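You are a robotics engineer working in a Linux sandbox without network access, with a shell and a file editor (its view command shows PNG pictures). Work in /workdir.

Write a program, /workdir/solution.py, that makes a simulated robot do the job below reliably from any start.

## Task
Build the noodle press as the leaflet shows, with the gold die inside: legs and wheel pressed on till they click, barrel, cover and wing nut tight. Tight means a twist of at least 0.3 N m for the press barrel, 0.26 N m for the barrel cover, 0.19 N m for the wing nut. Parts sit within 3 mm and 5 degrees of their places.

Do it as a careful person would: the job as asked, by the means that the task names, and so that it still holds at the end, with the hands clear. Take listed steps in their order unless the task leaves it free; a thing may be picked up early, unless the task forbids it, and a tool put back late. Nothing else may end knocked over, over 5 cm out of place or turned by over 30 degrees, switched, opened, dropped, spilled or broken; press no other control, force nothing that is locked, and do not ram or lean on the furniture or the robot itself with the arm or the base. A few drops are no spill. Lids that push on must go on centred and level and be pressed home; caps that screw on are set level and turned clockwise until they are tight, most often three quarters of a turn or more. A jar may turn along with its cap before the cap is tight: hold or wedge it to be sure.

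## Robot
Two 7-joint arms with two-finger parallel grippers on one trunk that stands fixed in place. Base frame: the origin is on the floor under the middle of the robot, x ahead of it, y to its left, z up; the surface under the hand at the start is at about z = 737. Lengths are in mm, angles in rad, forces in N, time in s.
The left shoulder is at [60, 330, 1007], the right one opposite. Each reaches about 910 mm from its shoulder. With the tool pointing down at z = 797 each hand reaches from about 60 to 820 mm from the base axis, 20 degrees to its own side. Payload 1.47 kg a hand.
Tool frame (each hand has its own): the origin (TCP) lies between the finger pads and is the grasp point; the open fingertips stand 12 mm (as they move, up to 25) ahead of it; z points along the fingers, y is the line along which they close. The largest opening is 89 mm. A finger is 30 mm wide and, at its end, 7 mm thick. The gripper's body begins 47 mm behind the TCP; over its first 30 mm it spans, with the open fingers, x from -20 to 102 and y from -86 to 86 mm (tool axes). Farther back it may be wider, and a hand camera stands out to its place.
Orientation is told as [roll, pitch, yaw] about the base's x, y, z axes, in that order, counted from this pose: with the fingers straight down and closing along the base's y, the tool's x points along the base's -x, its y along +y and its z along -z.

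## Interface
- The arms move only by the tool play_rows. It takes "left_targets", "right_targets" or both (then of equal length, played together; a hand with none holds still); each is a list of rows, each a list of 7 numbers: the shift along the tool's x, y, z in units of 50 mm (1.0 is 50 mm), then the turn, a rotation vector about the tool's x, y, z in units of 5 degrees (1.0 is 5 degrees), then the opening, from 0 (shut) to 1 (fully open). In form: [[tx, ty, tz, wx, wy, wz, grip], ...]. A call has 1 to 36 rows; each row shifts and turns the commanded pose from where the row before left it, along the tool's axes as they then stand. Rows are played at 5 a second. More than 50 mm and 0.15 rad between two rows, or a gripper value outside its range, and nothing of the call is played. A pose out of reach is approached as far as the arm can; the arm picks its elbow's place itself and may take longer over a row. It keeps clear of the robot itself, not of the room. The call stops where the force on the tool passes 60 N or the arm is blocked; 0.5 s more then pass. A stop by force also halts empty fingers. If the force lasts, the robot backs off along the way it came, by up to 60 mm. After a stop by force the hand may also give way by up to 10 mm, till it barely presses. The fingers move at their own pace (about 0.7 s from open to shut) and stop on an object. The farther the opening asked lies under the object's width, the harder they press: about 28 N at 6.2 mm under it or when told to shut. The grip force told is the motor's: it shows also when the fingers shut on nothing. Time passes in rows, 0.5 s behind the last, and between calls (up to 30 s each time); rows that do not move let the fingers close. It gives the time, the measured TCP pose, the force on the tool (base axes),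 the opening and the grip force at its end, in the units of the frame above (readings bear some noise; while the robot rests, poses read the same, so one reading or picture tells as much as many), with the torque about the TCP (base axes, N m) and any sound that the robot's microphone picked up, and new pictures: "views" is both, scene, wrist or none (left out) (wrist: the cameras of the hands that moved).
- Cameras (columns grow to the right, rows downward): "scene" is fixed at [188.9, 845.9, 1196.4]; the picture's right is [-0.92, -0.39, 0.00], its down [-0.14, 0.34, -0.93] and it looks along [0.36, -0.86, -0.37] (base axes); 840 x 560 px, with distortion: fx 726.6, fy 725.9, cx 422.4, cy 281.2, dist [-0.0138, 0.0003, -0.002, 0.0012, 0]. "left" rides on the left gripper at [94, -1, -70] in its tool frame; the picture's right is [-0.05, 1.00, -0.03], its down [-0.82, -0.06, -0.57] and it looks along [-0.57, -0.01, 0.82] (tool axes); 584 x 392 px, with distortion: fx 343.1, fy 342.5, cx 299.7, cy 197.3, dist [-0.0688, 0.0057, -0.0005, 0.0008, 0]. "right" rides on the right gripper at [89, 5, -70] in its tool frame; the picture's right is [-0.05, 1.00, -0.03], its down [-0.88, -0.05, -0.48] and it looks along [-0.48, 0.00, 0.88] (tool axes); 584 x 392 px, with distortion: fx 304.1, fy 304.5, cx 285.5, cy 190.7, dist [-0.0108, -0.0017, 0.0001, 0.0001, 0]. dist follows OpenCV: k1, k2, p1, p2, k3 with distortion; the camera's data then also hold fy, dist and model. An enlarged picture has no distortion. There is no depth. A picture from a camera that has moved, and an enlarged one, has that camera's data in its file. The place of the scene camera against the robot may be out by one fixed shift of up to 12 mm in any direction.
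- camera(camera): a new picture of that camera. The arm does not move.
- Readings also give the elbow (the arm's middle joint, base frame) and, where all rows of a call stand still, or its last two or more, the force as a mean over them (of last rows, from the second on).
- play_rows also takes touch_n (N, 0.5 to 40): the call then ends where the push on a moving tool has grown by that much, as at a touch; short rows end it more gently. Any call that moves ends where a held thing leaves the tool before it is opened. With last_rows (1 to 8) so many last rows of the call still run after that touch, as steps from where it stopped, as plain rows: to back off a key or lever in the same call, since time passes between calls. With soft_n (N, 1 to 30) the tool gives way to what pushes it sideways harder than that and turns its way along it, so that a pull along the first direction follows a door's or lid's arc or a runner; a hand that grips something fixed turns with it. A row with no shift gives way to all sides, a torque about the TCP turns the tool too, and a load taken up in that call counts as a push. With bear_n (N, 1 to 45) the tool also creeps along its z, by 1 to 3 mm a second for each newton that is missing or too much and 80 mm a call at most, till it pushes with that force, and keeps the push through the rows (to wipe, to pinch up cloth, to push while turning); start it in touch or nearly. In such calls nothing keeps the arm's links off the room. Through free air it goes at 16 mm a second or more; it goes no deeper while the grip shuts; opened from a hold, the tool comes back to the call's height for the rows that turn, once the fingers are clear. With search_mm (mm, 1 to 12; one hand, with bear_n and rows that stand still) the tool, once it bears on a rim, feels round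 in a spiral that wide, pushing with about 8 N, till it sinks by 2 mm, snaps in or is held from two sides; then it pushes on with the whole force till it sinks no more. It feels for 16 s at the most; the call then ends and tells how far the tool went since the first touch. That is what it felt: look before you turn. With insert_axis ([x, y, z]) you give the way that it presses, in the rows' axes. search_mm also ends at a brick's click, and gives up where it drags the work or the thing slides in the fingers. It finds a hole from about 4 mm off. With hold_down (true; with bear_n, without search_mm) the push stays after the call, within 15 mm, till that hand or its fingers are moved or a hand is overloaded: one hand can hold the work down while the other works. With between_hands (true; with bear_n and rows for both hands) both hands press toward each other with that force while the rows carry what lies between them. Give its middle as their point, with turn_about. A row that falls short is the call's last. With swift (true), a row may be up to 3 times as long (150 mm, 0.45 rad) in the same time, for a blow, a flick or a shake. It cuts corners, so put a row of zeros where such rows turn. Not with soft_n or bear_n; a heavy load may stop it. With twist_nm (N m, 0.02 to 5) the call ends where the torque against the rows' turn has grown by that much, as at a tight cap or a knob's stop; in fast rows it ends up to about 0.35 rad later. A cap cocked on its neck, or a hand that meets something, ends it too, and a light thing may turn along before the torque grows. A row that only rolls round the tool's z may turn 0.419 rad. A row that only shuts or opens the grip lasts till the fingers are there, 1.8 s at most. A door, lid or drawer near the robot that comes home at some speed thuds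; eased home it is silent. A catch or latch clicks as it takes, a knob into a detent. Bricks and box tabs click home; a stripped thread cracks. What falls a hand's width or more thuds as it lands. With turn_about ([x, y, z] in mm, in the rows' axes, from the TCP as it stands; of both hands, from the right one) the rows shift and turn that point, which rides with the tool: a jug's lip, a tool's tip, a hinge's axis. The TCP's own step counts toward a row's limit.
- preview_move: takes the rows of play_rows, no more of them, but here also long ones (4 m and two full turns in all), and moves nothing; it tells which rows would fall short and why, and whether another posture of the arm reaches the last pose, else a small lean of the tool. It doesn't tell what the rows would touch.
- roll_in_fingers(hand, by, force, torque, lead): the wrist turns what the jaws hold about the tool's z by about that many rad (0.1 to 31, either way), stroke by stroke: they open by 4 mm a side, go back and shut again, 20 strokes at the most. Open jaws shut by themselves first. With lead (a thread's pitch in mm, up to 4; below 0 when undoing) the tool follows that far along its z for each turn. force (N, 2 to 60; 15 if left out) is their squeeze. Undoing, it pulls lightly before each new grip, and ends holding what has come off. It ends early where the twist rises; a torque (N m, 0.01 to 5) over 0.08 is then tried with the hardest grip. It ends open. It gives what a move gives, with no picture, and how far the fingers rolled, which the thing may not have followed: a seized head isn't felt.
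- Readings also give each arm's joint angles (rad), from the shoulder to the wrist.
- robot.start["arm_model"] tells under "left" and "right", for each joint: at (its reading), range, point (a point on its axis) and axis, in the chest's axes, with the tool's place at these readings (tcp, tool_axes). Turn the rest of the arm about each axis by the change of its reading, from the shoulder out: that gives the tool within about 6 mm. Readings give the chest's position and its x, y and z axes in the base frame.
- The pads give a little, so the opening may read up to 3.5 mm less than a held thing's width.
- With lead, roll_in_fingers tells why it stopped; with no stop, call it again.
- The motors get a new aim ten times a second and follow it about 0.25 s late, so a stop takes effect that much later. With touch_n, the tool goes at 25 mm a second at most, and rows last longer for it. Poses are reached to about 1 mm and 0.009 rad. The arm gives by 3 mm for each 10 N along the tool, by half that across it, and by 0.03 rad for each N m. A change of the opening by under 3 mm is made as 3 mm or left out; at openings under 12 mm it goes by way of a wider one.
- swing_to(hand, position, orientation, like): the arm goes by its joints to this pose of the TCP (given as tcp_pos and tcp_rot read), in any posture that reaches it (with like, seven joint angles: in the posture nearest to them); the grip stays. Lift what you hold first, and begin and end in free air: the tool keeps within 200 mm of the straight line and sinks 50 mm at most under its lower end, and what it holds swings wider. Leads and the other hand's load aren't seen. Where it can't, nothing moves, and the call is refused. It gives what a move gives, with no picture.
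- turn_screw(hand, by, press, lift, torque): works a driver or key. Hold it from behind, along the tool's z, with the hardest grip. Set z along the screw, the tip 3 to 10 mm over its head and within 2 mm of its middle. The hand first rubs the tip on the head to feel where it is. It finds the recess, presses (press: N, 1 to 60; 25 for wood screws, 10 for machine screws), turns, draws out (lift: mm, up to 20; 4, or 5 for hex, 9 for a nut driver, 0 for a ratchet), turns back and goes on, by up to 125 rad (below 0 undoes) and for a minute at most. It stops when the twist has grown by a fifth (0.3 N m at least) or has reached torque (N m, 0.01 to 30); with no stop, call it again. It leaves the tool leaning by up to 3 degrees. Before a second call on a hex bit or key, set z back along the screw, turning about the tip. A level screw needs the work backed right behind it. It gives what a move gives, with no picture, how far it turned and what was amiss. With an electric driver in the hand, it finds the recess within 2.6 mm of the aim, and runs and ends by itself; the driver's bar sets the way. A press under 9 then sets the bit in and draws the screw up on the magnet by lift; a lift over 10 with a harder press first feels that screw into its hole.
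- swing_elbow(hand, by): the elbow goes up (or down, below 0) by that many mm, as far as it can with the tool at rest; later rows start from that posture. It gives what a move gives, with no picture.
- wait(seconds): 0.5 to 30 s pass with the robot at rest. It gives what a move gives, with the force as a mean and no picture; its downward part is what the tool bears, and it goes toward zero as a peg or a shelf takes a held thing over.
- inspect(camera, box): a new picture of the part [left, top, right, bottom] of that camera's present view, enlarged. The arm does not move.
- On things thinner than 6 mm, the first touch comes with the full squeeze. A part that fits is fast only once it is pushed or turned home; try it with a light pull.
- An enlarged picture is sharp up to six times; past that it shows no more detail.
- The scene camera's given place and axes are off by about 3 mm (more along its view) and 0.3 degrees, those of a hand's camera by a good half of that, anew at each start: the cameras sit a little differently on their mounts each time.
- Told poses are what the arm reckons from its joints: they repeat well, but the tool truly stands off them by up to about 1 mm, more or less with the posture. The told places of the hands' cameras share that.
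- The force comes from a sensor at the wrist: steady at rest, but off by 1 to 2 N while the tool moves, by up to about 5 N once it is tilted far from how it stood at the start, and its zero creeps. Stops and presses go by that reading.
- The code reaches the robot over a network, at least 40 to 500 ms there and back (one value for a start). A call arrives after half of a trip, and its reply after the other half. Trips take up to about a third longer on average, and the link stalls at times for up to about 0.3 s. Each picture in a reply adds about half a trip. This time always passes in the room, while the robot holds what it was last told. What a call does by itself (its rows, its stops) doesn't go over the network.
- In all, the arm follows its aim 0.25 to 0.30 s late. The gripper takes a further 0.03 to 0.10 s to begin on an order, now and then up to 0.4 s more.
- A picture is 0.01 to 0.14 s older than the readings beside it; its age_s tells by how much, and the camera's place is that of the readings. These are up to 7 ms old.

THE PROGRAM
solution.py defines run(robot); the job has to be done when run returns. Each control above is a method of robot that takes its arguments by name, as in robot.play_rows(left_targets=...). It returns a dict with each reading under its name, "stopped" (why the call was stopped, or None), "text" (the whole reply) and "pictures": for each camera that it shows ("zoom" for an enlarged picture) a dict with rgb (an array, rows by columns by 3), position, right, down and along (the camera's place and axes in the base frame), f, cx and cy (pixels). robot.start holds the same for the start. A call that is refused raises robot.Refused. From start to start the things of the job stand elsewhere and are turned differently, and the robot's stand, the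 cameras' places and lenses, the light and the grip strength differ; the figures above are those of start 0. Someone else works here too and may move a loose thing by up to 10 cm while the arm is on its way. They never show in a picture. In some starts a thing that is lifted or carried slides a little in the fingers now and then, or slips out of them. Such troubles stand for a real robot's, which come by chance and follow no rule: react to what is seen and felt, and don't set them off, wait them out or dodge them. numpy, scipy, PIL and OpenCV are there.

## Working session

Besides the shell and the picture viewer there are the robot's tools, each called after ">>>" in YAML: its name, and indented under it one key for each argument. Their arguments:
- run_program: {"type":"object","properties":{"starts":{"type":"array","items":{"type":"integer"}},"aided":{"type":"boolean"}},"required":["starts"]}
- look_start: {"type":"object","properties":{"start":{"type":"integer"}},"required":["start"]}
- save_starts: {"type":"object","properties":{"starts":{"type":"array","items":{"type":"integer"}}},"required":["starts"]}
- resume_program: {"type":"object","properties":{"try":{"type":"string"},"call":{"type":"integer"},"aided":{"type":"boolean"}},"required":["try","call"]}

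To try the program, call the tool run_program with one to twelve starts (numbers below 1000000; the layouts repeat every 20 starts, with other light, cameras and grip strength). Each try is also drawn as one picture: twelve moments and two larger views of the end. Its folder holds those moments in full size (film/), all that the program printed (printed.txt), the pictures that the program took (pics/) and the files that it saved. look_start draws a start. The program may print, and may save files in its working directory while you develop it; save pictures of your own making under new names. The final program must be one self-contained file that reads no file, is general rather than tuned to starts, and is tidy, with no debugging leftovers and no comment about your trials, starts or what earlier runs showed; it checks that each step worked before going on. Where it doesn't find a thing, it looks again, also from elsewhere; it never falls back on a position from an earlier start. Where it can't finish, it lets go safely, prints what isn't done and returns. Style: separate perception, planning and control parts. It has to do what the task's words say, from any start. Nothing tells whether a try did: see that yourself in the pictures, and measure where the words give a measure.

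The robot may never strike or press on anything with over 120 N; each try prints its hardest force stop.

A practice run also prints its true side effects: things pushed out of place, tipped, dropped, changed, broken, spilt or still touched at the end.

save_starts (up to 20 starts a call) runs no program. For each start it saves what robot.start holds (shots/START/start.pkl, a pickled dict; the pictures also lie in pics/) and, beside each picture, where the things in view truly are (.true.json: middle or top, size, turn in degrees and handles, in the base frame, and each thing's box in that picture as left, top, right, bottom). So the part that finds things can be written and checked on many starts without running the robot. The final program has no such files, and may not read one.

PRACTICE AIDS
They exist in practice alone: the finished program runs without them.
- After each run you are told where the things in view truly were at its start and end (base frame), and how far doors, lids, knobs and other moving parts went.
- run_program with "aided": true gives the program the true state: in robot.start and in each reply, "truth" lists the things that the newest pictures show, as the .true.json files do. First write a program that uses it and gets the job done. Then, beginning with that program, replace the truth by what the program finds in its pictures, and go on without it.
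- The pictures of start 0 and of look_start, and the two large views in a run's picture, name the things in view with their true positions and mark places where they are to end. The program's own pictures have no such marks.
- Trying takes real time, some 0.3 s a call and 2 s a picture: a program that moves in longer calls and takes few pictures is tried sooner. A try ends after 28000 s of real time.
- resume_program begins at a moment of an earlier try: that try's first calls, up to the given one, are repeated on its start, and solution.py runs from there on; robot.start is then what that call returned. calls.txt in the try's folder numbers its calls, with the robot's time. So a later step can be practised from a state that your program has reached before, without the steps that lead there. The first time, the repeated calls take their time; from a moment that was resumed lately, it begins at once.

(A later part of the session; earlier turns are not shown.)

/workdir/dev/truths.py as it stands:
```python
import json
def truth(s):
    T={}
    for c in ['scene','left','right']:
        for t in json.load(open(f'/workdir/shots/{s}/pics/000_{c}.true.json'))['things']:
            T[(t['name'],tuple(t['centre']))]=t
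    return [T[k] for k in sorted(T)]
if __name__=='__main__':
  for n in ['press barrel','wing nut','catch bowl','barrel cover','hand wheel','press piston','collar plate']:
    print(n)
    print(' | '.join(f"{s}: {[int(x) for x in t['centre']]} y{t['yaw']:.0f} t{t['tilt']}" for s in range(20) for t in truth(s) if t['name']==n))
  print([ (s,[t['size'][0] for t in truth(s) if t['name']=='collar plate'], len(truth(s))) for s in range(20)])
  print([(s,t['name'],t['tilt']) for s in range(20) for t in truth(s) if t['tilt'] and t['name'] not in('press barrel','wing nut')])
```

```bash
cd /workdir; cat src/40*.py; cat dev/mk.sh; cat dev/harness.py; ls
```

```text
# ======================================================================================
# Control
# ======================================================================================

class Setback(Exception):
    """Something didn't go as planned; the step may be tried again."""


class Link:
    """The robot, with its newest readings and a count of the clicks that it has heard."""

    def __init__(self, robot):
        self.robot, self.readings, self.clicks = robot, dict(robot.start), 0

    def call(self, control, **arguments):
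        try:
            reply = getattr(self.robot, control)(**arguments)
        except self.robot.Refused as refusal:
            raise Setback(f"the robot refused: {refusal}") from refusal
        self.readings.update(reply)
        self.clicks += any(sound in str(reply.get("heard")) for sound in ("snap", "click"))
        return reply


class Arm:
    """One arm with its gripper and camera. Its load is the thing that it carries, in the tool's frame."""
    MOST_ROWS = 36
    GIVE = np.array([0.2, 0.2, 0.45])
    FREE_TWIST = 0.11

    def __init__(self, link, hand):
        self.link, self.hand = link, hand
        self.asked, self.gripping, self.load = FULL_OPENING, False, None
        self.zero_force, self.zero_torque = np.zeros((2, 3))
        self.camera = HandCamera(link.robot.start["pictures"][hand], self.tool)

    def read(self, name):
        return np.array(self.link.readings[f"{self.hand}_{name}"], float)

    @property
    def tool(self):
        return Pose(self.read("tcp_pos"), Rotation.from_euler("xyz", self.read("tcp_rot")).as_matrix() @ DOWN)

    @property
    def joints(self):
        return self.read("joint angles")

    @property
    def opening(self):
        return float(self.read("grip_width"))

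    @property
    def force(self):
        return self.read("contact_force") - self.zero_force

    @property
    def held(self):
        return self.load.at(self.tool @ self.load.pose)

    def hold(self, thing):
        self.load = thing.at(self.tool.inverse() @ thing.pose)

    def tare(self):
        self.zero_force, self.zero_torque = self.read("contact_force"), self.read("wrist_torque")

    def twist(self, centre):
        """The torque on the tool, in N m, anticlockwise round the upright through centre."""
        return (self.read("wrist_torque") - self.zero_torque + np.cross(self.tool.p - centre, self.force) / 1000)[2]

    def picture(self, box):
        picture = self.link.call("inspect", camera=self.hand, box=box)["pictures"]["zoom"]
        return self.camera.view(picture, self.tool, self.opening)

    def look(self, points, margin):
        """An enlarged view of the points."""
        around = np.vstack([points + margin * way for way in (X, -X, Y, -Y, Z, -Z)])
        return self.picture(self.camera.box(self.tool, around))

    def scan(self, count):
        return [self.picture(box) for box in self.camera.tiles(count)]

    def rows(self, poses, stride, roll):
        """Rows that lead through the poses, by stride mm and roll rad at most."""
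        rows = []
        for here, there in zip([self.tool, *poses], poses):
            shift, twist = here.local(there.p), turn_vector(here.R.T @ there.R)
            count = int(np.ceil(max(norm(shift) / stride, norm(twist) / roll) - 1e-4))
            rows += [[*(shift @ turn(twist * k / count) / (50 * count)), *(twist / (5 * DEG * count))]
                     for k in range(count)]
        return rows

    def play(self, poses, stride=45.0, roll=0.145, rest=0, **guards):
        """Goes through the poses and stands still for some rows; tells why it was stopped, if it was."""
        rows = self.rows(poses, stride, roll) + [[0] * 6] * rest
        rows = [[*map(float, row), self.asked / FULL_OPENING] for row in rows]
        for first in range(0, len(rows), self.MOST_ROWS):
            targets = {f"{self.hand}_targets": rows[first:first + self.MOST_ROWS]}
            stopped = self.link.call("play_rows", **targets, **guards)["stopped"]
            if self.load and (self.opening < 2.5 or not guards and "left the tool" in str(stopped)):
                raise Setback("it slipped out of the fingers")
            if stopped:
                return stopped
        return None

    def move(self, poses, **manner):
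        stopped = self.play(poses, **manner)
        if stopped:
            raise Setback(f"the {self.hand} arm was stopped: {stopped}")

    def swing(self, pose, joints):
        orientation = Rotation.from_matrix(pose.R @ DOWN).as_euler("xyz")
        self.link.call("swing_to", hand=self.hand, position=pose.p.tolist(), orientation=orientation.tolist(),
                       like=np.clip(joints, -3, 3).tolist())

    def push(self, way, force, stride=1.5):
        """Goes along the way until it meets that force; tells whether it did."""
        return bool(self.play([self.tool.shifted(way)], stride, touch_n=force))

    def feel_for_hole(self, reach):
        self.play([], rest=8, bear_n=6, search_mm=reach, insert_axis=(-Z @ self.tool.R).tolist())

    def lean_toward(self, force):
        """One step that brings the force on the tool near to this one."""
        self.play([self.tool @ Pose(self.GIVE * ((self.force - force) @ self.tool.R))], stride=3)

    def relax(self):
        """Gives way to what pushes on the tool."""
        for _ in range(5):
            if norm(self.force) > 4:
                self.lean_toward(0)

    def press(self, force, depth):
        """Pushes straight down ever harder, until there is a click, that force is met or the tool is that deep."""
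        clicks, top = self.link.clicks, self.tool.p[2]
        for _ in range(12):
            if self.link.clicks == clicks and self.force[2] < force and top - self.tool.p[2] < depth:
                self.lean_toward(min(self.force[2] + 9, force + 4) * Z)
        self.relax()

    def set_opening(self, opening):
        self.asked = float(np.clip(opening, 0, FULL_OPENING))
        self.play([], rest=1)

    def grip(self, width, squeeze):
        self.tare()
        self.gripping = True
        self.set_opening(width - squeeze)
        if not -4.5 < self.opening - width < 2.5:
            self.set_opening(max(width, self.opening) + ROOM)
            self.gripping = False
            self.withdraw()
            raise Setback("the fingers missed it")

    def release(self):
        self.relax()
        self.gripping, self.load = False, None
        self.set_opening(self.opening + ROOM + 1)

    def withdraw(self):
        """Draws the open fingers back, but never downward."""
        back = np.maximum(-self.tool.axis, (-1, -1, 0.1))
        self.move([self.tool.shifted((STANDOFF + 10) * back)], stride=5, rest=2, touch_n=8)

    def circling(self, centre, arc):
        return [self.tool.turned(turn(-a * Z), centre) for a in np.linspace(0, arc, int(abs(arc) / 0.11) + 2)[1:]]

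    def screw(self, centre, arc, torque):
        """Turns what the fingers hold clockwise round the upright through centre; tells whether it came tight.

        Once the thread no longer runs freely, it goes in small steps. It is tight at its hard stop, where the twist
        rises well over the torque that is asked for or, having passed that, falls again as the pads slip.
        """
        start, peak = self.joints[6], 0.0
        for _ in range(100):
            left = arc - abs(self.joints[6] - start)
            if left < 0.15:
                break
            if self.twist(centre) < self.FREE_TWIST:
                if not self.play(self.circling(centre, left), bear_n=4, twist_nm=self.FREE_TWIST):
                    break
            self.move(self.circling(centre, 0.12 * torque), rest=1)
            peak = max(peak, self.twist(centre))
            if peak > 1.9 * torque or peak > max(1.15 * torque, 2 * self.twist(centre)):
                return True
        return False


class Hands:
    """Both arms, led along the planner's ways. While one works, the other waits at its side or holds on."""

    def __init__(self, link, planner):
        self.planner = planner
        self.arms = {hand: Arm(link, hand) for hand in HANDS}

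    def follow(self, arm, pose, rest=0):
        opening = arm.opening if arm.load else max(arm.opening, arm.asked)
        way = self.planner.route(arm.hand, arm.tool, arm.joints, pose, Hull(opening, arm.opening, arm.load))
        arm.move(way, stride=30 if arm.load else 48, rest=rest)

    def raise_to(self, arm, pose):
        """Brings the arm to a pose high over the work, with its elbow up."""
        if self.planner.scene and arm.tool.p[2] < self.planner.scene.base.pose.p[2] + 260:
            self.follow(arm, pose)
        joints = self.planner.arms[arm.hand].solve([pose])[0][0]
        if norm(arm.tool.p - pose.p) > 10 or np.abs(joints - arm.joints).max() > 0.35:
            arm.swing(pose, joints)

    def park(self, hand):
        self.raise_to(self.arms[hand], self.planner.parking(hand))

    def use(self, hand):
        if not self.arms[OTHER[hand]].gripping:
            self.park(OTHER[hand])
        return self.arms[hand]

    def travel(self, hand, pose):
        """Brings a hand to the pose and to rest."""
        arm = self.use(hand)
        self.follow(arm, pose, rest=2)
        return arm
#!/bin/bash
cd /workdir; cat src/*.py > solution.py; [ "$1" = final ] || cat dev/harness.py "$@" >> solution.py; python -c "import ast;ast.parse(open('solution.py').read())"; wc -l solution.py

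# ---- dev harness ----
import pickle, time, traceback
np.set_printoptions(precision=2,suppress=True)
_L=open('log.txt','w',buffering=1); _S=dict(n=0,truth={},ev=[],t0=time.time(),clock=0,shots=0)
def _f(v,d=1): return '['+' '.join('%.*f'%(d,x) for x in np.ravel(v))+']'
def _log(*a): print(*a,file=_L)
def _truth(n,t):
    key=n.split()[0] if 'die' in n or 'leg' in n else {'barrel':'press barrel'}.get(n,n)
    c=[k for k in _S['truth'] if key in k['name']]
    return min(c,key=lambda k:norm(k['centre']-t.middle)) if c else None
def _th(n,t):
    if t is None: return 'None'
    k=_truth(n,t); s='%s %.2f %s t%.1f'%(n,t.score,_f(t.middle),t.tilt/DEG)
    return s+(' err%s T%d'%(_f(t.middle-k['centre']),k['tilt']) if k else '')
def _pk(t): return t and (t.shape.name,t.pose.p,t.pose.R,t.scale,t.score)
def _pv(v): return dict(id=v.id,cam=(v.camera.p,v.camera.R),f=v.f,c=v.centre+.5,fingers=[_pk(f) for f in v.fingers])
_EV=open('events.pkl','wb')
def _ev(**k): pickle.dump(dict(k,call=_S['n'],truth=_S['truth']),_EV); _EV.flush()
def _wrap(owner,name):
    def deco(fn):
        old=owner[name] if isinstance(owner,dict) else getattr(owner,name); new=lambda *a,**k:fn(old,*a,**k)
        owner.__setitem__(name,new) if isinstance(owner,dict) else setattr(owner,name,new)
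    return deco
@_wrap(Link,'call')
def _(old,self,control,**a):
    try: r=old(self,control,**a)
    except Setback as e: _log('  REFUSED',control,e); raise
    _S['n']+=1; _S['clock']=self.readings.get('clock',0)
    if control=='inspect': _S['truth']=r.get('truth') or []; return r
    h=a.get('hand') or ('left' if 'left_targets' in a else 'right'); rows=np.array(a.get(h+'_targets',[[0]*7]))
    ex={k:v for k,v in r.items() if not k.startswith(('left_','right_','chest')) and k not in('text','truth','pictures','clock') and v is not None}
    _log('  .',_S['n'],r.get('clock'),control[:4],h[0],len(rows),*['%s=%s'%(k,v if np.isscalar(v) else _f(v)) for k,v in a.items() if 'targets' not in k and k not in('hand','like','orientation','position')],_f(r[h+'_tcp_pos']),_f(r[h+'_tcp_rot'],3),'F',_f(r[h+'_contact_force']),'T',_f(r[h+'_wrist_torque'],2),'w',r[h+'_grip_width'],r[h+'_grip_force'],'q',_f(r[h+'_joint angles']),ex or '')
    return r
@_wrap(Arm,'picture')
def _(old,self,box):
    v=old(self,box); v.id=_S['n']; return v
@_wrap(Setback,'__init__')
def _(old,self,*a): _log('!! SETBACK',*a); _S.setdefault('setbacks',[]).append('%s@%d: %s'%(_S.get('step'),_S['n'],a[0][:60])); old(self,*a)
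@_wrap(globals(),'track')
def _(old,g,view,spread,others,reach=6.):
    t=old(g,view,spread,others,reach); n=t.shape.name
    if n in('die','leg'): n=_S['step'] if n in _S['step'] else 'gold die'
    _log(' track',view.id,_th(n,t),'moved',_f(t.middle-g[0].middle)); _ev(kind='track',name=n,step=_S.get('step'),guess=_pk(g[0]),thing=_pk(t),views=[_pv(view)],others=[_pk(o) for o in others],spread=spread); return t
@_wrap(Scene,'recognise')
def _(old,self,n,g,views):
    t=old(self,n,g,views); _log(' recognise',[v.id for v in views],_th(n,t),'guess',_f(g.middle),t and colour(t,views,self.others(n))); _ev(kind='recognise',name=n,guess=_pk(g),thing=_pk(t),views=[_pv(v) for v in views],scene={k:_pk(o) for k,o in self.things.items()}); return t
@_wrap(Scene,'identify')
def _(old,self,names,views,*a):
    _ev(kind='identify',names=names,views=[_pv(v) for v in views],scene={k:_pk(o) for k,o in self.things.items()})
    d=old(self,names,views,*a); _log(' identify base',_f(self.base.pose.p),'%.4f'%self.base.scale,[(n,round(self.things[n].score,2)) for n in names if n in self.things],'doubt',[(n,round(t.score,2),_f(t.middle,0)) for n,t in d[:6]]); return d
@_wrap(Scene,'follow_press')
def _(old,self,views):
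    b=self.base; _ev(kind='follow',views=[_pv(v) for v in views],scene={k:_pk(o) for k,o in self.things.items()}); old(self,views); _log(' follow',[v.id for v in views],'%.2f'%self.base.score,_f(self.base.middle-b.middle))
@_wrap(Lookout,'gauge')
def _(old,self): old(self); _log(' gauge',_f(self.scene.base.pose.p),'%.4f'%self.scene.base.scale)
def _tell(g,t):
    if not g.hand: return 'NONE'
    h=t.pose.inverse()@g.pick; q=g.pick.local(t.point(Z*(GRIPS[t.shape].low+GRIPS[t.shape].high)/2))
    return '%s cost %.1f lean %.0f x %.0f bite %.1f arc %.0f'%(g.hand,g.cost,np.arctan2(h.R[2,0],-h.R[2,2])/DEG,q[0],fingertip(g.width)-q[2],g.arc/DEG)
@_wrap(Planner,'transfer')
def _(old,self,step,*a):
    _ev(kind='transfer',name=step.name,scene={k:_pk(o) for k,o in self.scene.things.items()})
    g=old(self,step,*a); _log(' plan',_tell(g,self.scene.things[step.name])); return g
@_wrap(Planner,'stroke')
def _(old,self,n,*a,**k): g=old(self,n,*a,**k); _log(' stroke',_tell(g,self.scene.things[n])); return g
@_wrap(Assembly,'insert')
def _(old,self,arm,step,pose,*a):
    _log(' insert to',_f(pose.p)); r=old(self,arm,step,pose,*a); _log(' inserted',r,'off',_f(arm.tool(arm.load.pose.p)-pose(arm.load.pose.p))); return r
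@_wrap(Assembly,'persist')
def _(old,self,step):
    _S['step']=step.name; _log('==',step.name,'mount','call',_S['n'],'clock',_S['clock'],'real %.0f'%(time.time()-_S['t0']))
    _ev(kind='state',name=step.name,scene={k:_pk(o) for k,o in self.scene.things.items()},cams={h:((a.camera.mount.p,a.camera.mount.R),(a.camera.correction.p,a.camera.correction.R)) for h,a in self.hands.arms.items()})
    return old(self,step)
for _n in ('tighten','tamp','tug'):
    @_wrap(Assembly,_n)
    def _(old,self,step): _log('==',step.name,old.__name__,'call',_S['n'],'clock',_S['clock'],'real %.0f'%(time.time()-_S['t0'])); return old(self,step)
@_wrap(Planner,'relay')
def _(old,self,n,*a): g=old(self,n,*a); _log(' relay',_tell(g,self.scene.things[n]),'w %.1f'%g.width); _S.setdefault('setbacks',[]).append('relay '+n); return g
@_wrap(Arm,'screw')
def _(old,self,c,arc,t):
    _S['peak']=0; r=old(self,c,arc,t); _log(' screw',r,'%.2f'%_S['peak'])
    if r: _S.setdefault('tight',[]).append(round(float(_S['peak']),2))
    return r
@_wrap(Arm,'twist')
def _(old,self,c): r=old(self,c); _S['peak']=max(_S.get('peak',0),r); return r
@_wrap(Scene,'is_seated')
def _(old,self,step):
    r=old(self,step); d=self.things[step.name].middle-self.seat(step).middle
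    if norm(d)<30: _log(' seated',r,_f(d))
    return r
@_wrap(globals(),'run')
def _(old,robot):
    try: old(robot)
    except Exception: _log(traceback.format_exc()); print(traceback.format_exc()[-700:])
    print('clock',_S['clock'],'real %.0f'%(time.time()-_S['t0']),'calls',_S['n'],'tight',_S.get('tight'),_S.get('setbacks',[])[:12] if _S.get('tell',1) else '')
dev
pics
runs
shots
solution.py
src
start0
```

```bash
cd /workdir; cat src/20*.py src/22*.py src/24*.py
```

```text
# ======================================================================================
# Perception
# ======================================================================================

SHAPE_ERROR = 0.003
TONES = np.array([[1, 0, 1 / 3], [-1, -1, 1 / 3], [0, 1, 1 / 3]])


class View:
    """An undistorted picture with its camera's pose, and the edges found in it."""
    BINS = 12

    def __init__(self, picture, camera, fingers=()):
        self.rgb, self.camera, self.fingers = picture["rgb"], camera, list(fingers)
        self.f, self.centre = picture["f"], np.array([picture["cx"], picture["cy"]]) - 0.5
        self.size = np.array(self.rgb.shape[1::-1])

    def project(self, points):
        local = self.camera.local(points)
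        return self.f * local[..., :2] / np.maximum(local[..., 2:], 1.0) + self.centre

    def ray(self, pixels):
        flat = (np.asarray(pixels, float) - self.centre) / self.f
        return unit(flat @ self.camera.R[:, :2].T + self.camera.axis)

    def on_level(self, pixels, z):
        rays = self.ray(pixels)
        return self.camera.p + rays * (z - self.camera.p[2]) / np.minimum(rays[..., 2:], -1e-3)

    def pixels_per_mm(self, point):
        return self.f / max(self.camera.local(point)[2], 1.0)

    def shows(self, pixels, margin=3):
        return ((pixels >= margin) & (pixels < self.size - margin - 1)).all(-1)

    @cached_property
    def edgels(self):
        """Sub-pixel places, normals and strengths (0 to 1) of the picture's colour edges."""
        image = cv2.GaussianBlur(self.rgb.astype(np.float32), (0, 0), 0.8)
        gx, gy = (cv2.Scharr(image, cv2.CV_32F, *d) / 32 for d in ((1, 0), (0, 1)))
        xx, yy, xy = (gx * gx).sum(2), (gy * gy).sum(2), (gx * gy).sum(2)
        size = np.sqrt((xx + yy + np.hypot(xx - yy, 2 * xy)) / 2)
        contrast = np.sqrt(((gx * gx + gy * gy) / (image + 40) ** 2).sum(2))
        floor = max(0.012, 2.5 * np.median(contrast))
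        rows, columns = np.nonzero(contrast > floor)
        angle = np.arctan2(2 * xy[rows, columns], (xx - yy)[rows, columns]) / 2
        places, normals, here = np.c_[columns, rows], np.c_[np.cos(angle), np.sin(angle)], size[rows, columns]
        before, after = (ndimage.map_coordinates(size, (places + s * normals).T[::-1], order=1) for s in (-1, 1))
        peak = (here > before) & (here >= after)
        places = places + normals * ((after - before) / (2 * (2 * here - before - after) + 1e-9))[:, None]
        return places[peak], normals[peak], np.minimum(1.0, contrast[rows, columns][peak] / (2 * floor))

    @cached_property
    def distances(self):
        """For each edge direction, every pixel's distance to such an edge, in quarter pixels."""
        places, normals, strengths = self.edgels
        columns, rows = np.clip(np.rint(places).astype(int), 0, self.size - 1).T
        angles = heading(normals.T)
        maps = []
        for k in range(self.BINS):
            chosen = (np.abs(wrap(angles - k * np.pi / self.BINS, np.pi)) < 0.26) & (strengths > 0.6)
            free = np.ones(self.size[::-1], np.uint8)
            free[rows[chosen], columns[chosen]] = 0
            maps.append(np.minimum(4 * cv2.distanceTransform(free, cv2.DIST_L2, 3), 255).astype(np.uint8))
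        return np.array(maps)

    @cached_property
    def tree(self):
        return cKDTree(self.keys(*self.edgels[:2]))

    @staticmethod
    def keys(places, normals):
        nx, ny = normals.T
        return np.c_[places, 4 * (nx * nx - ny * ny), 8 * nx * ny]

    def trace(self, thing, points, tangents):
        """Pixels and picture normals of a thing's edge points."""
        pixels = self.project(thing.point(points))
        along = unit(self.project(thing.point(points + 0.1 * tangents)) - pixels)
        return pixels, along[:, ::-1] * [1, -1]

    def support(self, pixels, normals, tolerance):
        """How near (0 to 1) each pixel is to an edge of its direction; 0 outside the picture."""
        bins = np.rint(np.arctan2(normals[..., 1], normals[..., 0]) * self.BINS / np.pi).astype(int) % self.BINS
        cells = np.clip(np.rint(pixels).astype(int), 0, self.size - 1)
        table = np.exp(-0.5 * (np.arange(256) / 4 / tolerance) ** 2).astype(np.float32)
        return table[self.distances[bins, cells[..., 1], cells[..., 0]]] * self.shows(pixels, 0)

    def best_shift(self, pixels, normals, reach):
        """The shift, within reach pixels, that lays these edge points best on the picture's edges."""
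        thin = max(1, len(pixels) // 160)
        pixels, normals = pixels[::thin], normals[::thin]
        step = max(1.0, reach / 14)
        shifts = square_grid(reach, step)
        while True:
            merit = self.support(pixels + shifts[:, None], normals, max(1.0, 0.7 * step)).mean(1)
            best = shifts[np.argsort(-merit)[:10]]
            if step <= 1:
                return best[0]
            step = max(1.0, step / 2.5)
            shifts = (best[:, None] + square_grid(2 * step, step)).reshape(-1, 2)

    def match(self, pixels, normals):
        """Each point's offset along its normal to the nearest like edge, and the trust in that match."""
        places, found, strengths = self.edgels
        if len(places) == 0:
            return np.zeros(len(pixels)), np.zeros(len(pixels))
        nearest = self.tree.query(self.keys(pixels, normals))[1]
        gap = places[nearest] - pixels
        offset = (gap * normals).sum(1)
        aside = (gap ** 2).sum(1) - offset ** 2
        alike = np.abs((found[nearest] * normals).sum(1))
        return offset, strengths[nearest] * (alike > 0.9) * (aside < 6 + 0.3 * offset ** 2)


def freedom(shift, tilt, spin=0.0, size=0.0, axes=np.eye(3), axis=Z):
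    """How far a fit may move a thing: columns of spreads of (shift, turn, scale)."""
    spread = np.zeros((7, 8))
    spread[:3, :3] = axes * shift
    spread[3:6, 3:6] = (np.eye(3) - np.outer(axis, axis)) @ (axes * tilt)
    spread[3:6, 6] = spin * axis
    spread[6, 7] = size
    return spread


def loose(thing, shift, tilt):
    """The freedom of a thing that may be off in every way."""
    return freedom(shift, tilt, max(tilt, 0.03) * bool(thing.shape.period), axis=thing.pose.axis)


def moved(thing, change):
    """The thing shifted, turned about its middle and rescaled by a (shift, turn, scale) vector."""
    R, scale = turn(change[3:6]) @ thing.pose.R, thing.scale * (1 + change[6])
    return replace(thing, pose=Pose(thing.middle + change[:3] - R @ (scale * thing.shape.middle), R), scale=scale)


def pixel_gradients(view, world, normals):
    """How far each point's pixel moves along its normal for each mm that the point moves."""
    local = view.camera.local(world)
    depth = local[:, 2:]
    slope = np.c_[normals, -(normals * local[:, :2] / depth).sum(1)] * view.f / depth
    return slope @ view.camera.R.T


def fit(guess, views, spread, reach=6.0, others=(), slack=0.4, coarse=1.0):
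    """Lays a thing's edges on those of the views, each of which may be off by about slack mm."""
    spread = np.c_[np.eye(7)[6] * SHAPE_ERROR, spread]
    shared = spread.shape[1]
    thing, state = guess, np.zeros(shared + 2 * len(views))
    own = [slice(shared + 2 * i, shared + 2 * i + 2) for i in range(len(views))]
    zooms = [view.pixels_per_mm(guess.middle) for view in views]
    marks = []
    for round_, tolerance in enumerate(np.geomspace(coarse, 0.2, 12)):
        if round_ % 5 == 0:
            edges = [thing.edges(v.camera.p, [*others, *v.fingers]) for v in views]
        normal, pull, marks = np.eye(len(state)), -state, [np.zeros(10)]
        for view, (points, tangents), mine, zoom in zip(views, edges, own, zooms):
            pixels, normals = view.trace(thing, points, tangents)
            if round_ == 0 and reach and view.shows(pixels).sum() > 8:
                state[mine] = view.best_shift(pixels, normals, reach * zoom) / (slack * zoom)
                pull[mine] = -state[mine]
            pixels = pixels + state[mine] * slack * zoom
            shown = view.shows(pixels)
            if shown.sum() < 8:
                continue
            world, pixels, normals = thing.point(points[shown]), pixels[shown], normals[shown]
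            offset, trust = view.match(pixels, normals)
            width = max(0.6, tolerance * zoom)
            weight = trust * np.exp(-0.5 * (offset / width) ** 2) / width ** 2 * min(1, 80 / len(points))
            slope = pixel_gradients(view, world, normals)
            arm = world - thing.middle
            rows = np.zeros((len(world), len(state)))
            rows[:, :shared] = np.c_[slope, np.cross(arm, slope), (slope * arm).sum(1)] @ spread
            rows[:, mine] = normals * slack * zoom
            normal += rows.T @ (rows * weight[:, None])
            pull += rows.T @ (weight * offset)
            marks.append(trust * np.exp(-0.5 * (offset / max(0.8, 0.3 * zoom)) ** 2))
        state = state + np.linalg.solve(normal, pull)
        thing = moved(guess, spread @ state[:shared])
    discord = np.mean(state[shared:] ** 2) if views else 0.0
    score = np.concatenate(marks).mean() / (1 + (discord / 25) ** 2)
    return replace(moved(guess, spread[:, 1:] @ state[1:shared]), score=float(score))


def camera_pose(picture):
    u, _, v = np.linalg.svd(np.c_[picture["right"], picture["down"], picture["along"]])
    return Pose(np.array(picture["position"], float), u @ v)


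class HandCamera:
    """A hand's camera: its lens, and its true place on the gripper."""

    def __init__(self, picture, tool):
        self.mount = tool.inverse() @ camera_pose(picture)
        self.correction = Pose()
        self.size = np.array(picture["rgb"].shape[1::-1])
        self.f, self.centre = picture["f"], np.array([picture["cx"], picture["cy"]])
        self.barrel = picture.get("dist", [0])[0]

    def view(self, picture, tool, opening):
        pad = Pose(np.array([0, opening / 2, fingertip(opening)]))
        fingers = [Thing(FINGER, tool @ spun(a) @ pad, 1.0) for a in (0, np.pi)]
        return View(picture, camera_pose(picture) @ self.correction, fingers)

    def box(self, tool, points):
        """The part of the picture to enlarge so that it shows these points."""
        local = (tool @ self.mount).local(points)
        flat = np.clip(local[:, :2] / np.maximum(local[:, 2:], 1.0), -1.2, 1.2)
        pixels = self.f * flat * (1 + self.barrel * (flat ** 2).sum(1, keepdims=True)) + self.centre
        low, high = np.clip([pixels.min(0), pixels.max(0)], 0, self.size - 1)
        half = (self.size - 1) * np.clip(((high - low) / (self.size - 1)).max(), 1 / 6, 1) / 2
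        middle = np.clip((low + high) / 2, half, self.size - 1 - half)
        return np.round([*(middle - half), *(middle + half)], 1).tolist()

    def tiles(self, count):
        """Overlapping boxes, count by count, that cover the picture."""
        span = (self.size - 1) * min(1.0, 1.075 / count)
        lefts, tops = np.linspace(0, self.size - 1 - span, count).T
        return [np.round([x, y, x + span[0], y + span[1]], 1).tolist() for y in tops for x in lefts]

    def calibrate(self, views, tool, opening):
        """Sets the camera's place right by where it sees its own fingers; tells whether that worked."""
        outline = FINGER_OUTLINE + (0, opening / 2, fingertip(opening))
        jaws = Thing(Shape("jaws", [Strokes(outline * (1, side, 1)) for side in (1, -1)], 0.5), tool, 1.0)
        for view in views:
            view.fingers = []
        seen = max((fit(jaws, views, freedom(2, 0.001, 0.001), reach, slack=0.02, coarse=coarse)
                    for reach, coarse in ((5, 1), (0, 3))), key=lambda thing: thing.score)
        if seen.score < 0.75:
            return False
        true_mount = seen.pose.inverse() @ tool @ self.mount
        self.correction, self.mount = self.correction @ self.mount.inverse() @ true_mount, true_mount
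        return True


def showing(views, thing):
    """The views in which a good part of the thing lies."""
    return [v for v in views if v.shows(v.project(thing.corners[::5])).mean() > 0.15]


def exposure(thing, view, others):
    """The share of a thing's edges that the view shows past the other things and the fingers."""
    shown = thing.edges(view.camera.p, [*others, *view.fingers], 400)[0]
    return view.shows(view.project(thing.point(shown))).sum() / len(thing.edges(view.camera.p, most=400)[0])


def agreement(thing, view, tolerance):
    """The share of a thing's edges that lie within about tolerance mm of a like edge in the view."""
    pixels, normals = view.trace(thing, *thing.edges(view.camera.p, most=150))
    return view.support(pixels, normals, tolerance * view.pixels_per_mm(thing.middle)).mean()


def covered(view, things, margin, floor=-np.inf):
    """A mask of the pixels within margin of these things; of those that others may lie on, only the edges count."""
    mask = np.zeros(view.size[::-1], np.uint8)
    under = [thing for thing in things if thing.middle[2] < floor]
    for thing in things:
        if thing.shape in (BASE, PLATE, BOWL) or thing in under:
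            points, tangents = thing.edges(view.camera.p, under)
            ends = np.stack([points + way * thing.shape.step * tangents for way in (-0.6, 0.6)], 1)
            cv2.polylines(mask, list(np.clip(view.project(thing.point(ends)), -3e4, 3e4).astype(np.int32)), False, 1, 2)
        else:
            outline = cv2.convexHull(np.clip(view.project(thing.corners), -3e4, 3e4).astype(np.int32))
            cv2.fillConvexPoly(mask, outline, 1)
    return cv2.dilate(mask, np.ones((2 * margin + 1,) * 2)) > 0


def colour(thing, views, others=()):
    """Logarithms of a thing's red to green, its blue to green and its brightness, against what lies around it."""
    contrasts = []
    for view in showing(views, thing):
        reach = 1.5 * thing.extent * view.pixels_per_mm(thing.middle)
        pixels = np.rint(view.project(thing.middle) + square_grid(reach, reach / 16)).astype(int)
        pixels = pixels[view.shows(pixels)]
        pixels = pixels[~covered(view, [*others, *view.fingers], 1)[pixels[:, 1], pixels[:, 0]]]
        on = thing.hides(view.camera.p + 2000 * view.ray(pixels), view.camera.p)
        if on.sum() > 8 and (~on).sum() > 8:
            tones = np.log(view.rgb[pixels[:, 1], pixels[:, 0]] + 8.0) @ TONES
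            contrasts.append(tones[on] - np.median(tones[~on], 0))
    return np.median(np.vstack(contrasts), 0) if contrasts else None


def free_edges(view, model, region, known, cell):
    """Slopes, directions and lengths of the edges that lie in the region, at the model's height, on no known thing."""
    places, normals, strengths = view.edgels
    ground = view.on_level(places, model.middle[2])
    columns, rows = np.clip(np.rint(places).astype(int), 0, view.size - 1).T
    drawn = np.zeros(view.size[::-1], np.uint8)
    drawn[rows, columns] = strengths > 0.7
    _, chains, stats, _ = cv2.connectedComponentsWithStats(drawn)
    long = (stats[chains[rows, columns], cv2.CC_STAT_AREA] >= 8) & (strengths > 0.7)
    taken = covered(view, [*known, *view.fingers], 4, model.corners[:, 2].min())[rows, columns]
    chosen = np.nonzero(long & region(ground, 30) & ~taken)[0]
    if len(chosen) < 40:
        return None
    pixel = view.camera.local(ground)[:, 2] / view.f
    thin = max(1, int(1.3 * cell / np.median(pixel[chosen])))
    angles = heading(normals.T) % np.pi
    chosen = chosen[::thin][np.argsort(angles[chosen[::thin]])]
    rays = view.ray(places[chosen])
    return (np.tile((rays[:, :2] / rays[:, 2:]).T, 3), np.concatenate([angles[chosen] + k * np.pi for k in (-1, 0, 1)]),
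            np.tile((pixel * thin)[chosen], 3))


def vote(view, thing, edges, cell, count):
    """The thing at its likeliest level shifts: each edge in the view votes with each like edge of the thing."""
    slopes, angles, lengths = edges
    eye = view.camera.p
    centred = thing.shifted(eye + np.r_[slopes.mean(1), 1] * (thing.middle - eye)[2] - thing.middle)
    points, tangents = centred.edges(eye, most=110)
    own_angles = heading(view.trace(centred, points, tangents)[1].T) % np.pi
    first, last = np.searchsorted(angles, [own_angles - 0.2, own_angles + 0.2])
    own = np.repeat(np.arange(len(points)), last - first)
    if len(own) == 0:
        return []
    seen = np.arange(len(own)) + (last - np.cumsum(last - first))[own]
    offsets = (thing.point(points) - eye).T / cell
    cells = [np.rint(slopes[k][seen] * offsets[2][own] - offsets[k][own]).astype(int) for k in (0, 1)]
    corner = np.array([c.min() - 5 for c in cells])
    size = np.array([c.max() + 6 for c in cells]) - corner
    tally = np.bincount((cells[0] - corner[0]) * size[1] + cells[1] - corner[1], lengths[seen], size.prod())
    tally = tally.reshape(size).astype(np.float32) / (len(points) * cell)
    tally = cv2.GaussianBlur(tally, (0, 0), 0.8) - 0.7 * cv2.blur(tally, (9, 9))
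    found = []
    for _ in range(count):
        _, top, _, peak = cv2.minMaxLoc(tally)
        found.append(replace(thing.shifted([*(cell * (corner + peak[::-1])), 0]), score=top))
        cv2.circle(tally, peak, int(thing.shape.radius / cell), 0, -1)
    return found


def rests(shape, tier):
    """Turns in which a shape may rest: standing (tier 0), lying or leaning (1), propped on an edge (2), anyhow (3)."""
    def round_about(step, period=2 * np.pi):
        return [turn(Z * a) for a in np.arange(0, max(period, 0.01) - 1e-6, step)]

    step = min(15 * DEG, 7 / shape.extent)
    standing = round_about(step, 0 if shape is WHEEL else shape.period)
    if tier == 0:
        return standing
    if tier == 3:
        return [a @ turn(Y * tilt) @ s for tilt in np.arange(36, 181 if shape.lying else 90, 24) * DEG
                for a in round_about(24 * DEG) for s in round_about(30 * DEG, shape.period)]
    if shape.lying is None:
        return [a @ turn(X * tier * 13 * DEG) @ a.T @ s for a in round_about(np.pi / 3 / tier) for s in standing]
    slopes = [0 * X] if tier == 1 else np.array([Y, -Y]) * 6.5 / shape.extent
    if shape is NUT:
        slopes = [0.3 * X, -0.3 * X, (TIPPED - NUT.lying) * Y] if tier == 1 else [0 * X, *slopes]
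    return [a @ turn(slope) @ turn(Y * shape.lying) for a in round_about(step) for slope in slopes]


def apart(a, b):
    """Whether two things are far enough from each other to be two."""
    return norm((a.middle - b.middle)[:2]) > 0.6 * (a.shape.radius + b.shape.radius) * a.scale


def proposals(models, views, region, known, count):
    """The likeliest places of any of the models, each with the view that suggests it."""
    cell = np.clip(models[0].extent / 25, 1.2, 4.0)
    found = []
    for view in views:
        edges = free_edges(view, models[0], region, known, cell)
        if edges:
            found += [(thing, view) for model in models for thing in vote(view, model, edges, cell, count)]
    found = sorted((f for f in found if region(f[0].middle, 0)), key=lambda f: -f[0].score)[:50 * count]
    chosen = []
    for thing, view in sorted(found, key=lambda f: -f[0].score * agreement(f[0], f[1], 0.7 * cell) ** 2):
        if sum(not apart(thing, other) for other, _ in chosen) < 2:
            chosen.append((thing, view))
    return chosen[:2 * count]


def best_spin(thing, view):
    spins = [thing.at(thing.pose @ spun(a)) for a in np.arange(0, thing.shape.period, 4 * DEG)]
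    return max(spins, key=lambda spin: agreement(spin, view, 1.0))


def confirm(guess, source, views, known):
    """A proposal moved along its line of sight to where all the views agree, and fitted to them."""
    sight = (guess.middle - source.camera.p) / (guess.middle - source.camera.p)[2]
    views = showing(views, guess)
    rises = np.arange(-14, 20, 2.0)
    merit = -1e-3 * np.abs(rises)
    for view in views:
        points, tangents = guess.edges(view.camera.p, [*known, *view.fingers])
        pixels = view.project(guess.point(points) + rises[:, None, None] * sight)
        merit += view.support(pixels, view.trace(guess, points, tangents)[1], view.pixels_per_mm(guess.middle)).sum(1)
    thing = guess.shifted(rises[merit.argmax()] * sight)
    if thing.shape is WHEEL:
        thing = best_spin(thing, source)
    for coarse in (1.5, 0.8):
        thing = fit(thing, views, loose(thing, 3, 0.1), 3, known, slack=0.8, coarse=coarse)
        if thing.score < 0.3:
            break
    return thing
```

```bash
cd /workdir; export OMP_NUM_THREADS=1 OPENBLAS_NUM_THREADS=1; ls runs | tail -12; cat dev/v.py; cat dev/lib.py; python dev/v.py 021s47:686,746,778
```

```text
019_start19
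019_start2
019_start50
019_start8
020_start20
020_start21
020_start39
020_start64
021_start21
021_start37
021_start46
021_start47
"""v.py run:id,id ... [-c crop] : pictures of events with the fit drawn"""
from lib import *
ims=[]; raw='-r' in sys.argv
for a in sys.argv[1:]:
    if ':' not in a: continue
    run,ids=a.split(':'); run=run.replace('s','_start'); E=events(run)
    for i in map(int,ids.split(',')):
        e,v=[(e,v) for e in E if 'views' in e for v in e['views'] if v['id']==i][-1]
        v=eview(run,v); t=e.get('thing') or e.get('guess')
        im=draw(v,[] if raw or not t else [unpack(t)],[unpack(o) for o in e.get('others',[]) if o[0]!='stand'])
        ims.append(cv2.putText(im,f'{run} {i}',(5,15),0,.5,(255,255,0),1))
mont(ims,2 if len(ims)<5 else 3,'/workdir/pics/a.png',1 if len(ims)<5 else .8)
import glob,pickle,sys,time,json,os
sys.path.insert(0,'/workdir/dev')
from mont import mont
from truths import truth
for _f in sorted(glob.glob('/workdir/src/*.py')): exec(compile(open(_f).read(),_f,'exec'))
np.set_printoptions(precision=2,suppress=True,linewidth=170)
def campose(p):
    u,_,v=np.linalg.svd(np.c_[p['right'],p['down'],p['along']]); return Pose(np.array(p['position'],float),u@v)
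def draw(view,things,others=(),k=1,crop=None,shift=False):
    im=cv2.resize(view.rgb,None,fx=k,fy=k,interpolation=cv2.INTER_CUBIC)
    for t in things:
        P,T=t.edges(view.camera.p,[*[o for o in others if o is not t],*view.fingers])
        if not len(P): continue
        u,n=view.trace(t,P,T)
        if shift: u=u+view.best_shift(u,n,6)
        o,w=view.match(u,n); z=view.pixels_per_mm(t.middle)
        for a,b,c in zip(u,o,w):
            if abs(a).max()<5000: cv2.circle(im,tuple(np.rint((a+.5)*k-.5).astype(int).tolist()),1 if k>1 else 0,(0,255,0) if c>0 and abs(b)<max(1,.3*z) else (255,0,255),-1)
    if crop:
        c=view.project(things[0].middle)*k; r=things[0].extent*view.pixels_per_mm(things[0].middle)*k*1.15
        M=np.array([[1,0,r-c[0]],[0,1,r-c[1]]])*crop/2/r; im=cv2.warpAffine(im,M,(crop,crop),flags=cv2.INTER_AREA)
    return im
def logviews(run,tag,cal=None):
    L=pickle.load(open(f'/workdir/runs/{run}/log.pkl','rb')); cal=cal or pickle.load(open('/workdir/dev/cal7.pkl','rb'))
    return [View(p,campose(p)@Pose(cal[h][:3],turn(cal[h][3:]))) for t,h,p,_ in L if t==tag]
def section(v,t,r,h0,h1,res):
    ex=unit(np.cross(t.middle-v.camera.p,t.pose.axis)); xs=np.arange(-r,r,res); hs=np.arange(h1,h0,-res)
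    P=t.pose.p+t.scale*(xs[None,:,None]*ex+hs[:,None,None]*t.pose.axis); u=v.project(P).astype(np.float32)
    im=cv2.remap(v.rgb,u[...,0],u[...,1],cv2.INTER_CUBIC); im=(255*(im/255.)**.75).astype(np.uint8)
    for s in t.shape.solids:
        if isinstance(s,Lathe):
            for a,b in s.profile:
                for sg in(-1,1): cv2.circle(im,(int((sg*a+r)/res+.5),int((h1-b)/res+.5)),1,(0,255,0),-1)
    return im
def xray(t,V,r0,r1,h0,h1,res=.15):
    rs=np.arange(r0,r1,res); hs=np.arange(h1,h0,-res); a=np.linspace(0,2*np.pi,72,endpoint=False); M=0
    for v in V:
        P,T=t.edges(v.camera.p); u,n=v.trace(t,P,T)
        tt=fit(t,[v],freedom([1,1,.01],0,axes=turn_onto(Z,unit(t.middle-v.camera.p))),reach=1.5,slack=.01)
        Rr,H,A=np.meshgrid(rs,hs,a); P=np.c_[(Rr*np.cos(A)).ravel(),(Rr*np.sin(A)).ravel(),H.ravel()]; T=np.c_[-np.sin(A).ravel(),np.cos(A).ravel(),0*H.ravel()]
        u,n=v.trace(tt,P,T); M=M+v.support(u,n,.9).reshape(Rr.shape).mean(2)/len(V)
    M=ndimage.gaussian_filter(M,.7); pk=np.argwhere((M==ndimage.maximum_filter(M,(7,5)))&(M>.27)); pk=sorted(pk.tolist(),key=lambda q:-M[q[0],q[1]])[:12]
    return ' '.join('(%.1f,%.1f):%.2f'%(rs[j],hs[i],M[i,j]) for i,j in pk)
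def survey(s):
    d=pickle.load(open(glob.glob(f'/workdir/runs/01[123]_start{s}/survey.pkl')[0],'rb'))
    for e in d['log']: e[2]['rgb']=cv2.imdecode(e[2].pop('png'),1)
    return d
def surveyviews(s,cal=True):
    d=survey(s); st=d['start']; V={}
    for h in HANDS:
        cam=HandCamera(st['pictures'][h],Pose(np.array(st[h+'_tcp_pos']),Rotation.from_euler('xyz',st[h+'_tcp_rot']).as_matrix()@DOWN))
        E=[e for e in d['log'] if e[0]=='finger' and e[1]==h]
        if cal: assert cam.calibrate([cam.view(e[2],Pose(*e[3]),e[4]) for e in E],Pose(*E[0][3]),E[0][4])
        for e in d['log']:
            if e[1]==h: V.setdefault(e[0],[]).append(cam.view(e[2],Pose(*e[3]),e[4]))
        p=dict(st['pictures'][h]); K=np.array([[p['f'],0,p['cx']-.5],[0,p['fy'],p['cy']-.5],[0,0,1]]); K2=K.copy(); K2[1,1]=p['f']
        p['rgb']=cv2.undistort(p['rgb'],K,np.array(p['dist']),None,K2)
        V.setdefault('start',[]).append(cam.view(p,Pose(np.array(st[h+'_tcp_pos']),Rotation.from_euler('xyz',st[h+'_tcp_rot']).as_matrix()@DOWN),88.8))
    return V,d['truth']
def rims(obs,tol=.3):
    """obs: (view, thing, others) with the thing laid on that view; prints per rim dr, dh and support"""
    S=obs[0][1].shape; G={}
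    for v,t,oth in obs:
        eye=t.pose.local(v.camera.p)/t.scale; lines=[]
        for i,so in enumerate(S.solids):
            if isinstance(so,Lathe):
                for rim,(P,T) in zip(so.rims,so.creases(S.step)): lines.append(((i,)+tuple(map(float,rim)),P,T,np.cross(T,Z),Z))
                for P,T in so.outlines(eye,S.step): q=P-so.at; lines.append(((i,round(float(norm(q[:,:2],axis=1).mean()),2),'side%.0f'%q[:,2].mean()),P,T,unit(q*[1,1,0]),0*Z))
            else:
                ax=so.frame.axis
                for P,T in so.creases(S.step):
                    q=so.frame.local(P); hole=np.ptp(T,axis=0).max()>1; nm='hole%.0f'%(np.ptp(q[:,0])/2) if hole else 'edge%.0f'%(heading(T[0]@so.frame.R)/DEG) if len(P)>3 else 'corner'
                    lines.append(((min(i,2) if S is WHEEL else min(i,1) if S is NUT else i,nm,round(float(q[0,2]),2)),P,T,np.cross(T,ax),ax))
        for key,P,T,out,ax in lines:
            W=t.point(P); k=np.ones(len(P),bool)
            for o in(t,*oth,*v.fingers): k&=~o.hides(W,v.camera.p)
            u,n=v.trace(t,P,T); k&=v.shows(u)
            if k.sum()<1: continue
            z=v.pixels_per_mm(t.middle); o,w=v.match(u[k],n[k]); w=w*np.exp(-.5*(o/max(.8,tol*z))**2); g=pixel_gradients(v,W[k],n[k])@t.pose.R*t.scale
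            G.setdefault(key,[]).append(np.c_[(g*out[k]).sum(1)/z,g@ax/z,o/z,w])
    for key,rows in G.items():
        r=np.vstack(rows); w=r[:,3]
        if len(r)<5*len(obs): continue
        x=np.linalg.solve(r[:,:2].T@(r[:,:2]*w[:,None])+np.eye(2)*.02*w.sum()+1e-6*np.eye(2),r[:,:2].T@(w*r[:,2]))
        print('%s %+.2f %+.2f s%.2f n%d;'%(','.join(map(str,key)),*x,w.mean(),len(r)/len(obs)),end=' ')
    print()
def laid(t,v,oth=()): return fit(t,[v],freedom([2,2,.01],0,axes=turn_onto(Z,unit(t.middle-v.camera.p))),reach=1,others=oth,slack=.01)
def nearest_truth(n,t,T):
    key=n.split()[0] if 'die' in n or 'leg' in n else {'barrel':'press barrel'}.get(n,n)
    c=[k for k in T if key in k['name']]
    if not c: return None,999,0
    k=min(c,key=lambda k:norm(k['centre']-t.middle)); return k,norm(k['centre']-t.middle),t.tilt/DEG-k['tilt']
def unpack(e): return Thing(globals()[e[0].upper()],Pose(e[1],e[2]),e[3],e[4])
def events(run):
    f=open(glob.glob(f'/workdir/runs/{run}'+('' if 'start' in run else '*')+'/events.pkl')[0],'rb'); E=[]
    while True:
        try: E.append(pickle.load(f))
        except EOFError: return E
_PM={}
def eview(run,v):
    d=glob.glob(f'/workdir/runs/{run}' if 'start' in run else f'/workdir/runs/{run}*')[0]
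    if d not in _PM:
        ids=[int(l.split()[0]) for l in open(d+'/calls.txt') if 'inspect' in l]
        fs=sorted(glob.glob(d+'/pics/*_zoom.png'),key=lambda f:int(os.path.basename(f).split('_')[0])); _PM[d]=dict(zip(ids,fs))
    rgb=cv2.imread(_PM[d][v['id']])[...,::-1].copy()
    w=View(dict(rgb=rgb,f=v['f'],cx=v['c'][0],cy=v['c'][1]),Pose(*v['cam']),[unpack(f) for f in v['fingers']]); w.id=v['id']; return w
def mkscene(d):
    sc=Scene(unpack(d['base'])); sc.things={k:unpack(t) for k,t in d.items()}; return sc
```

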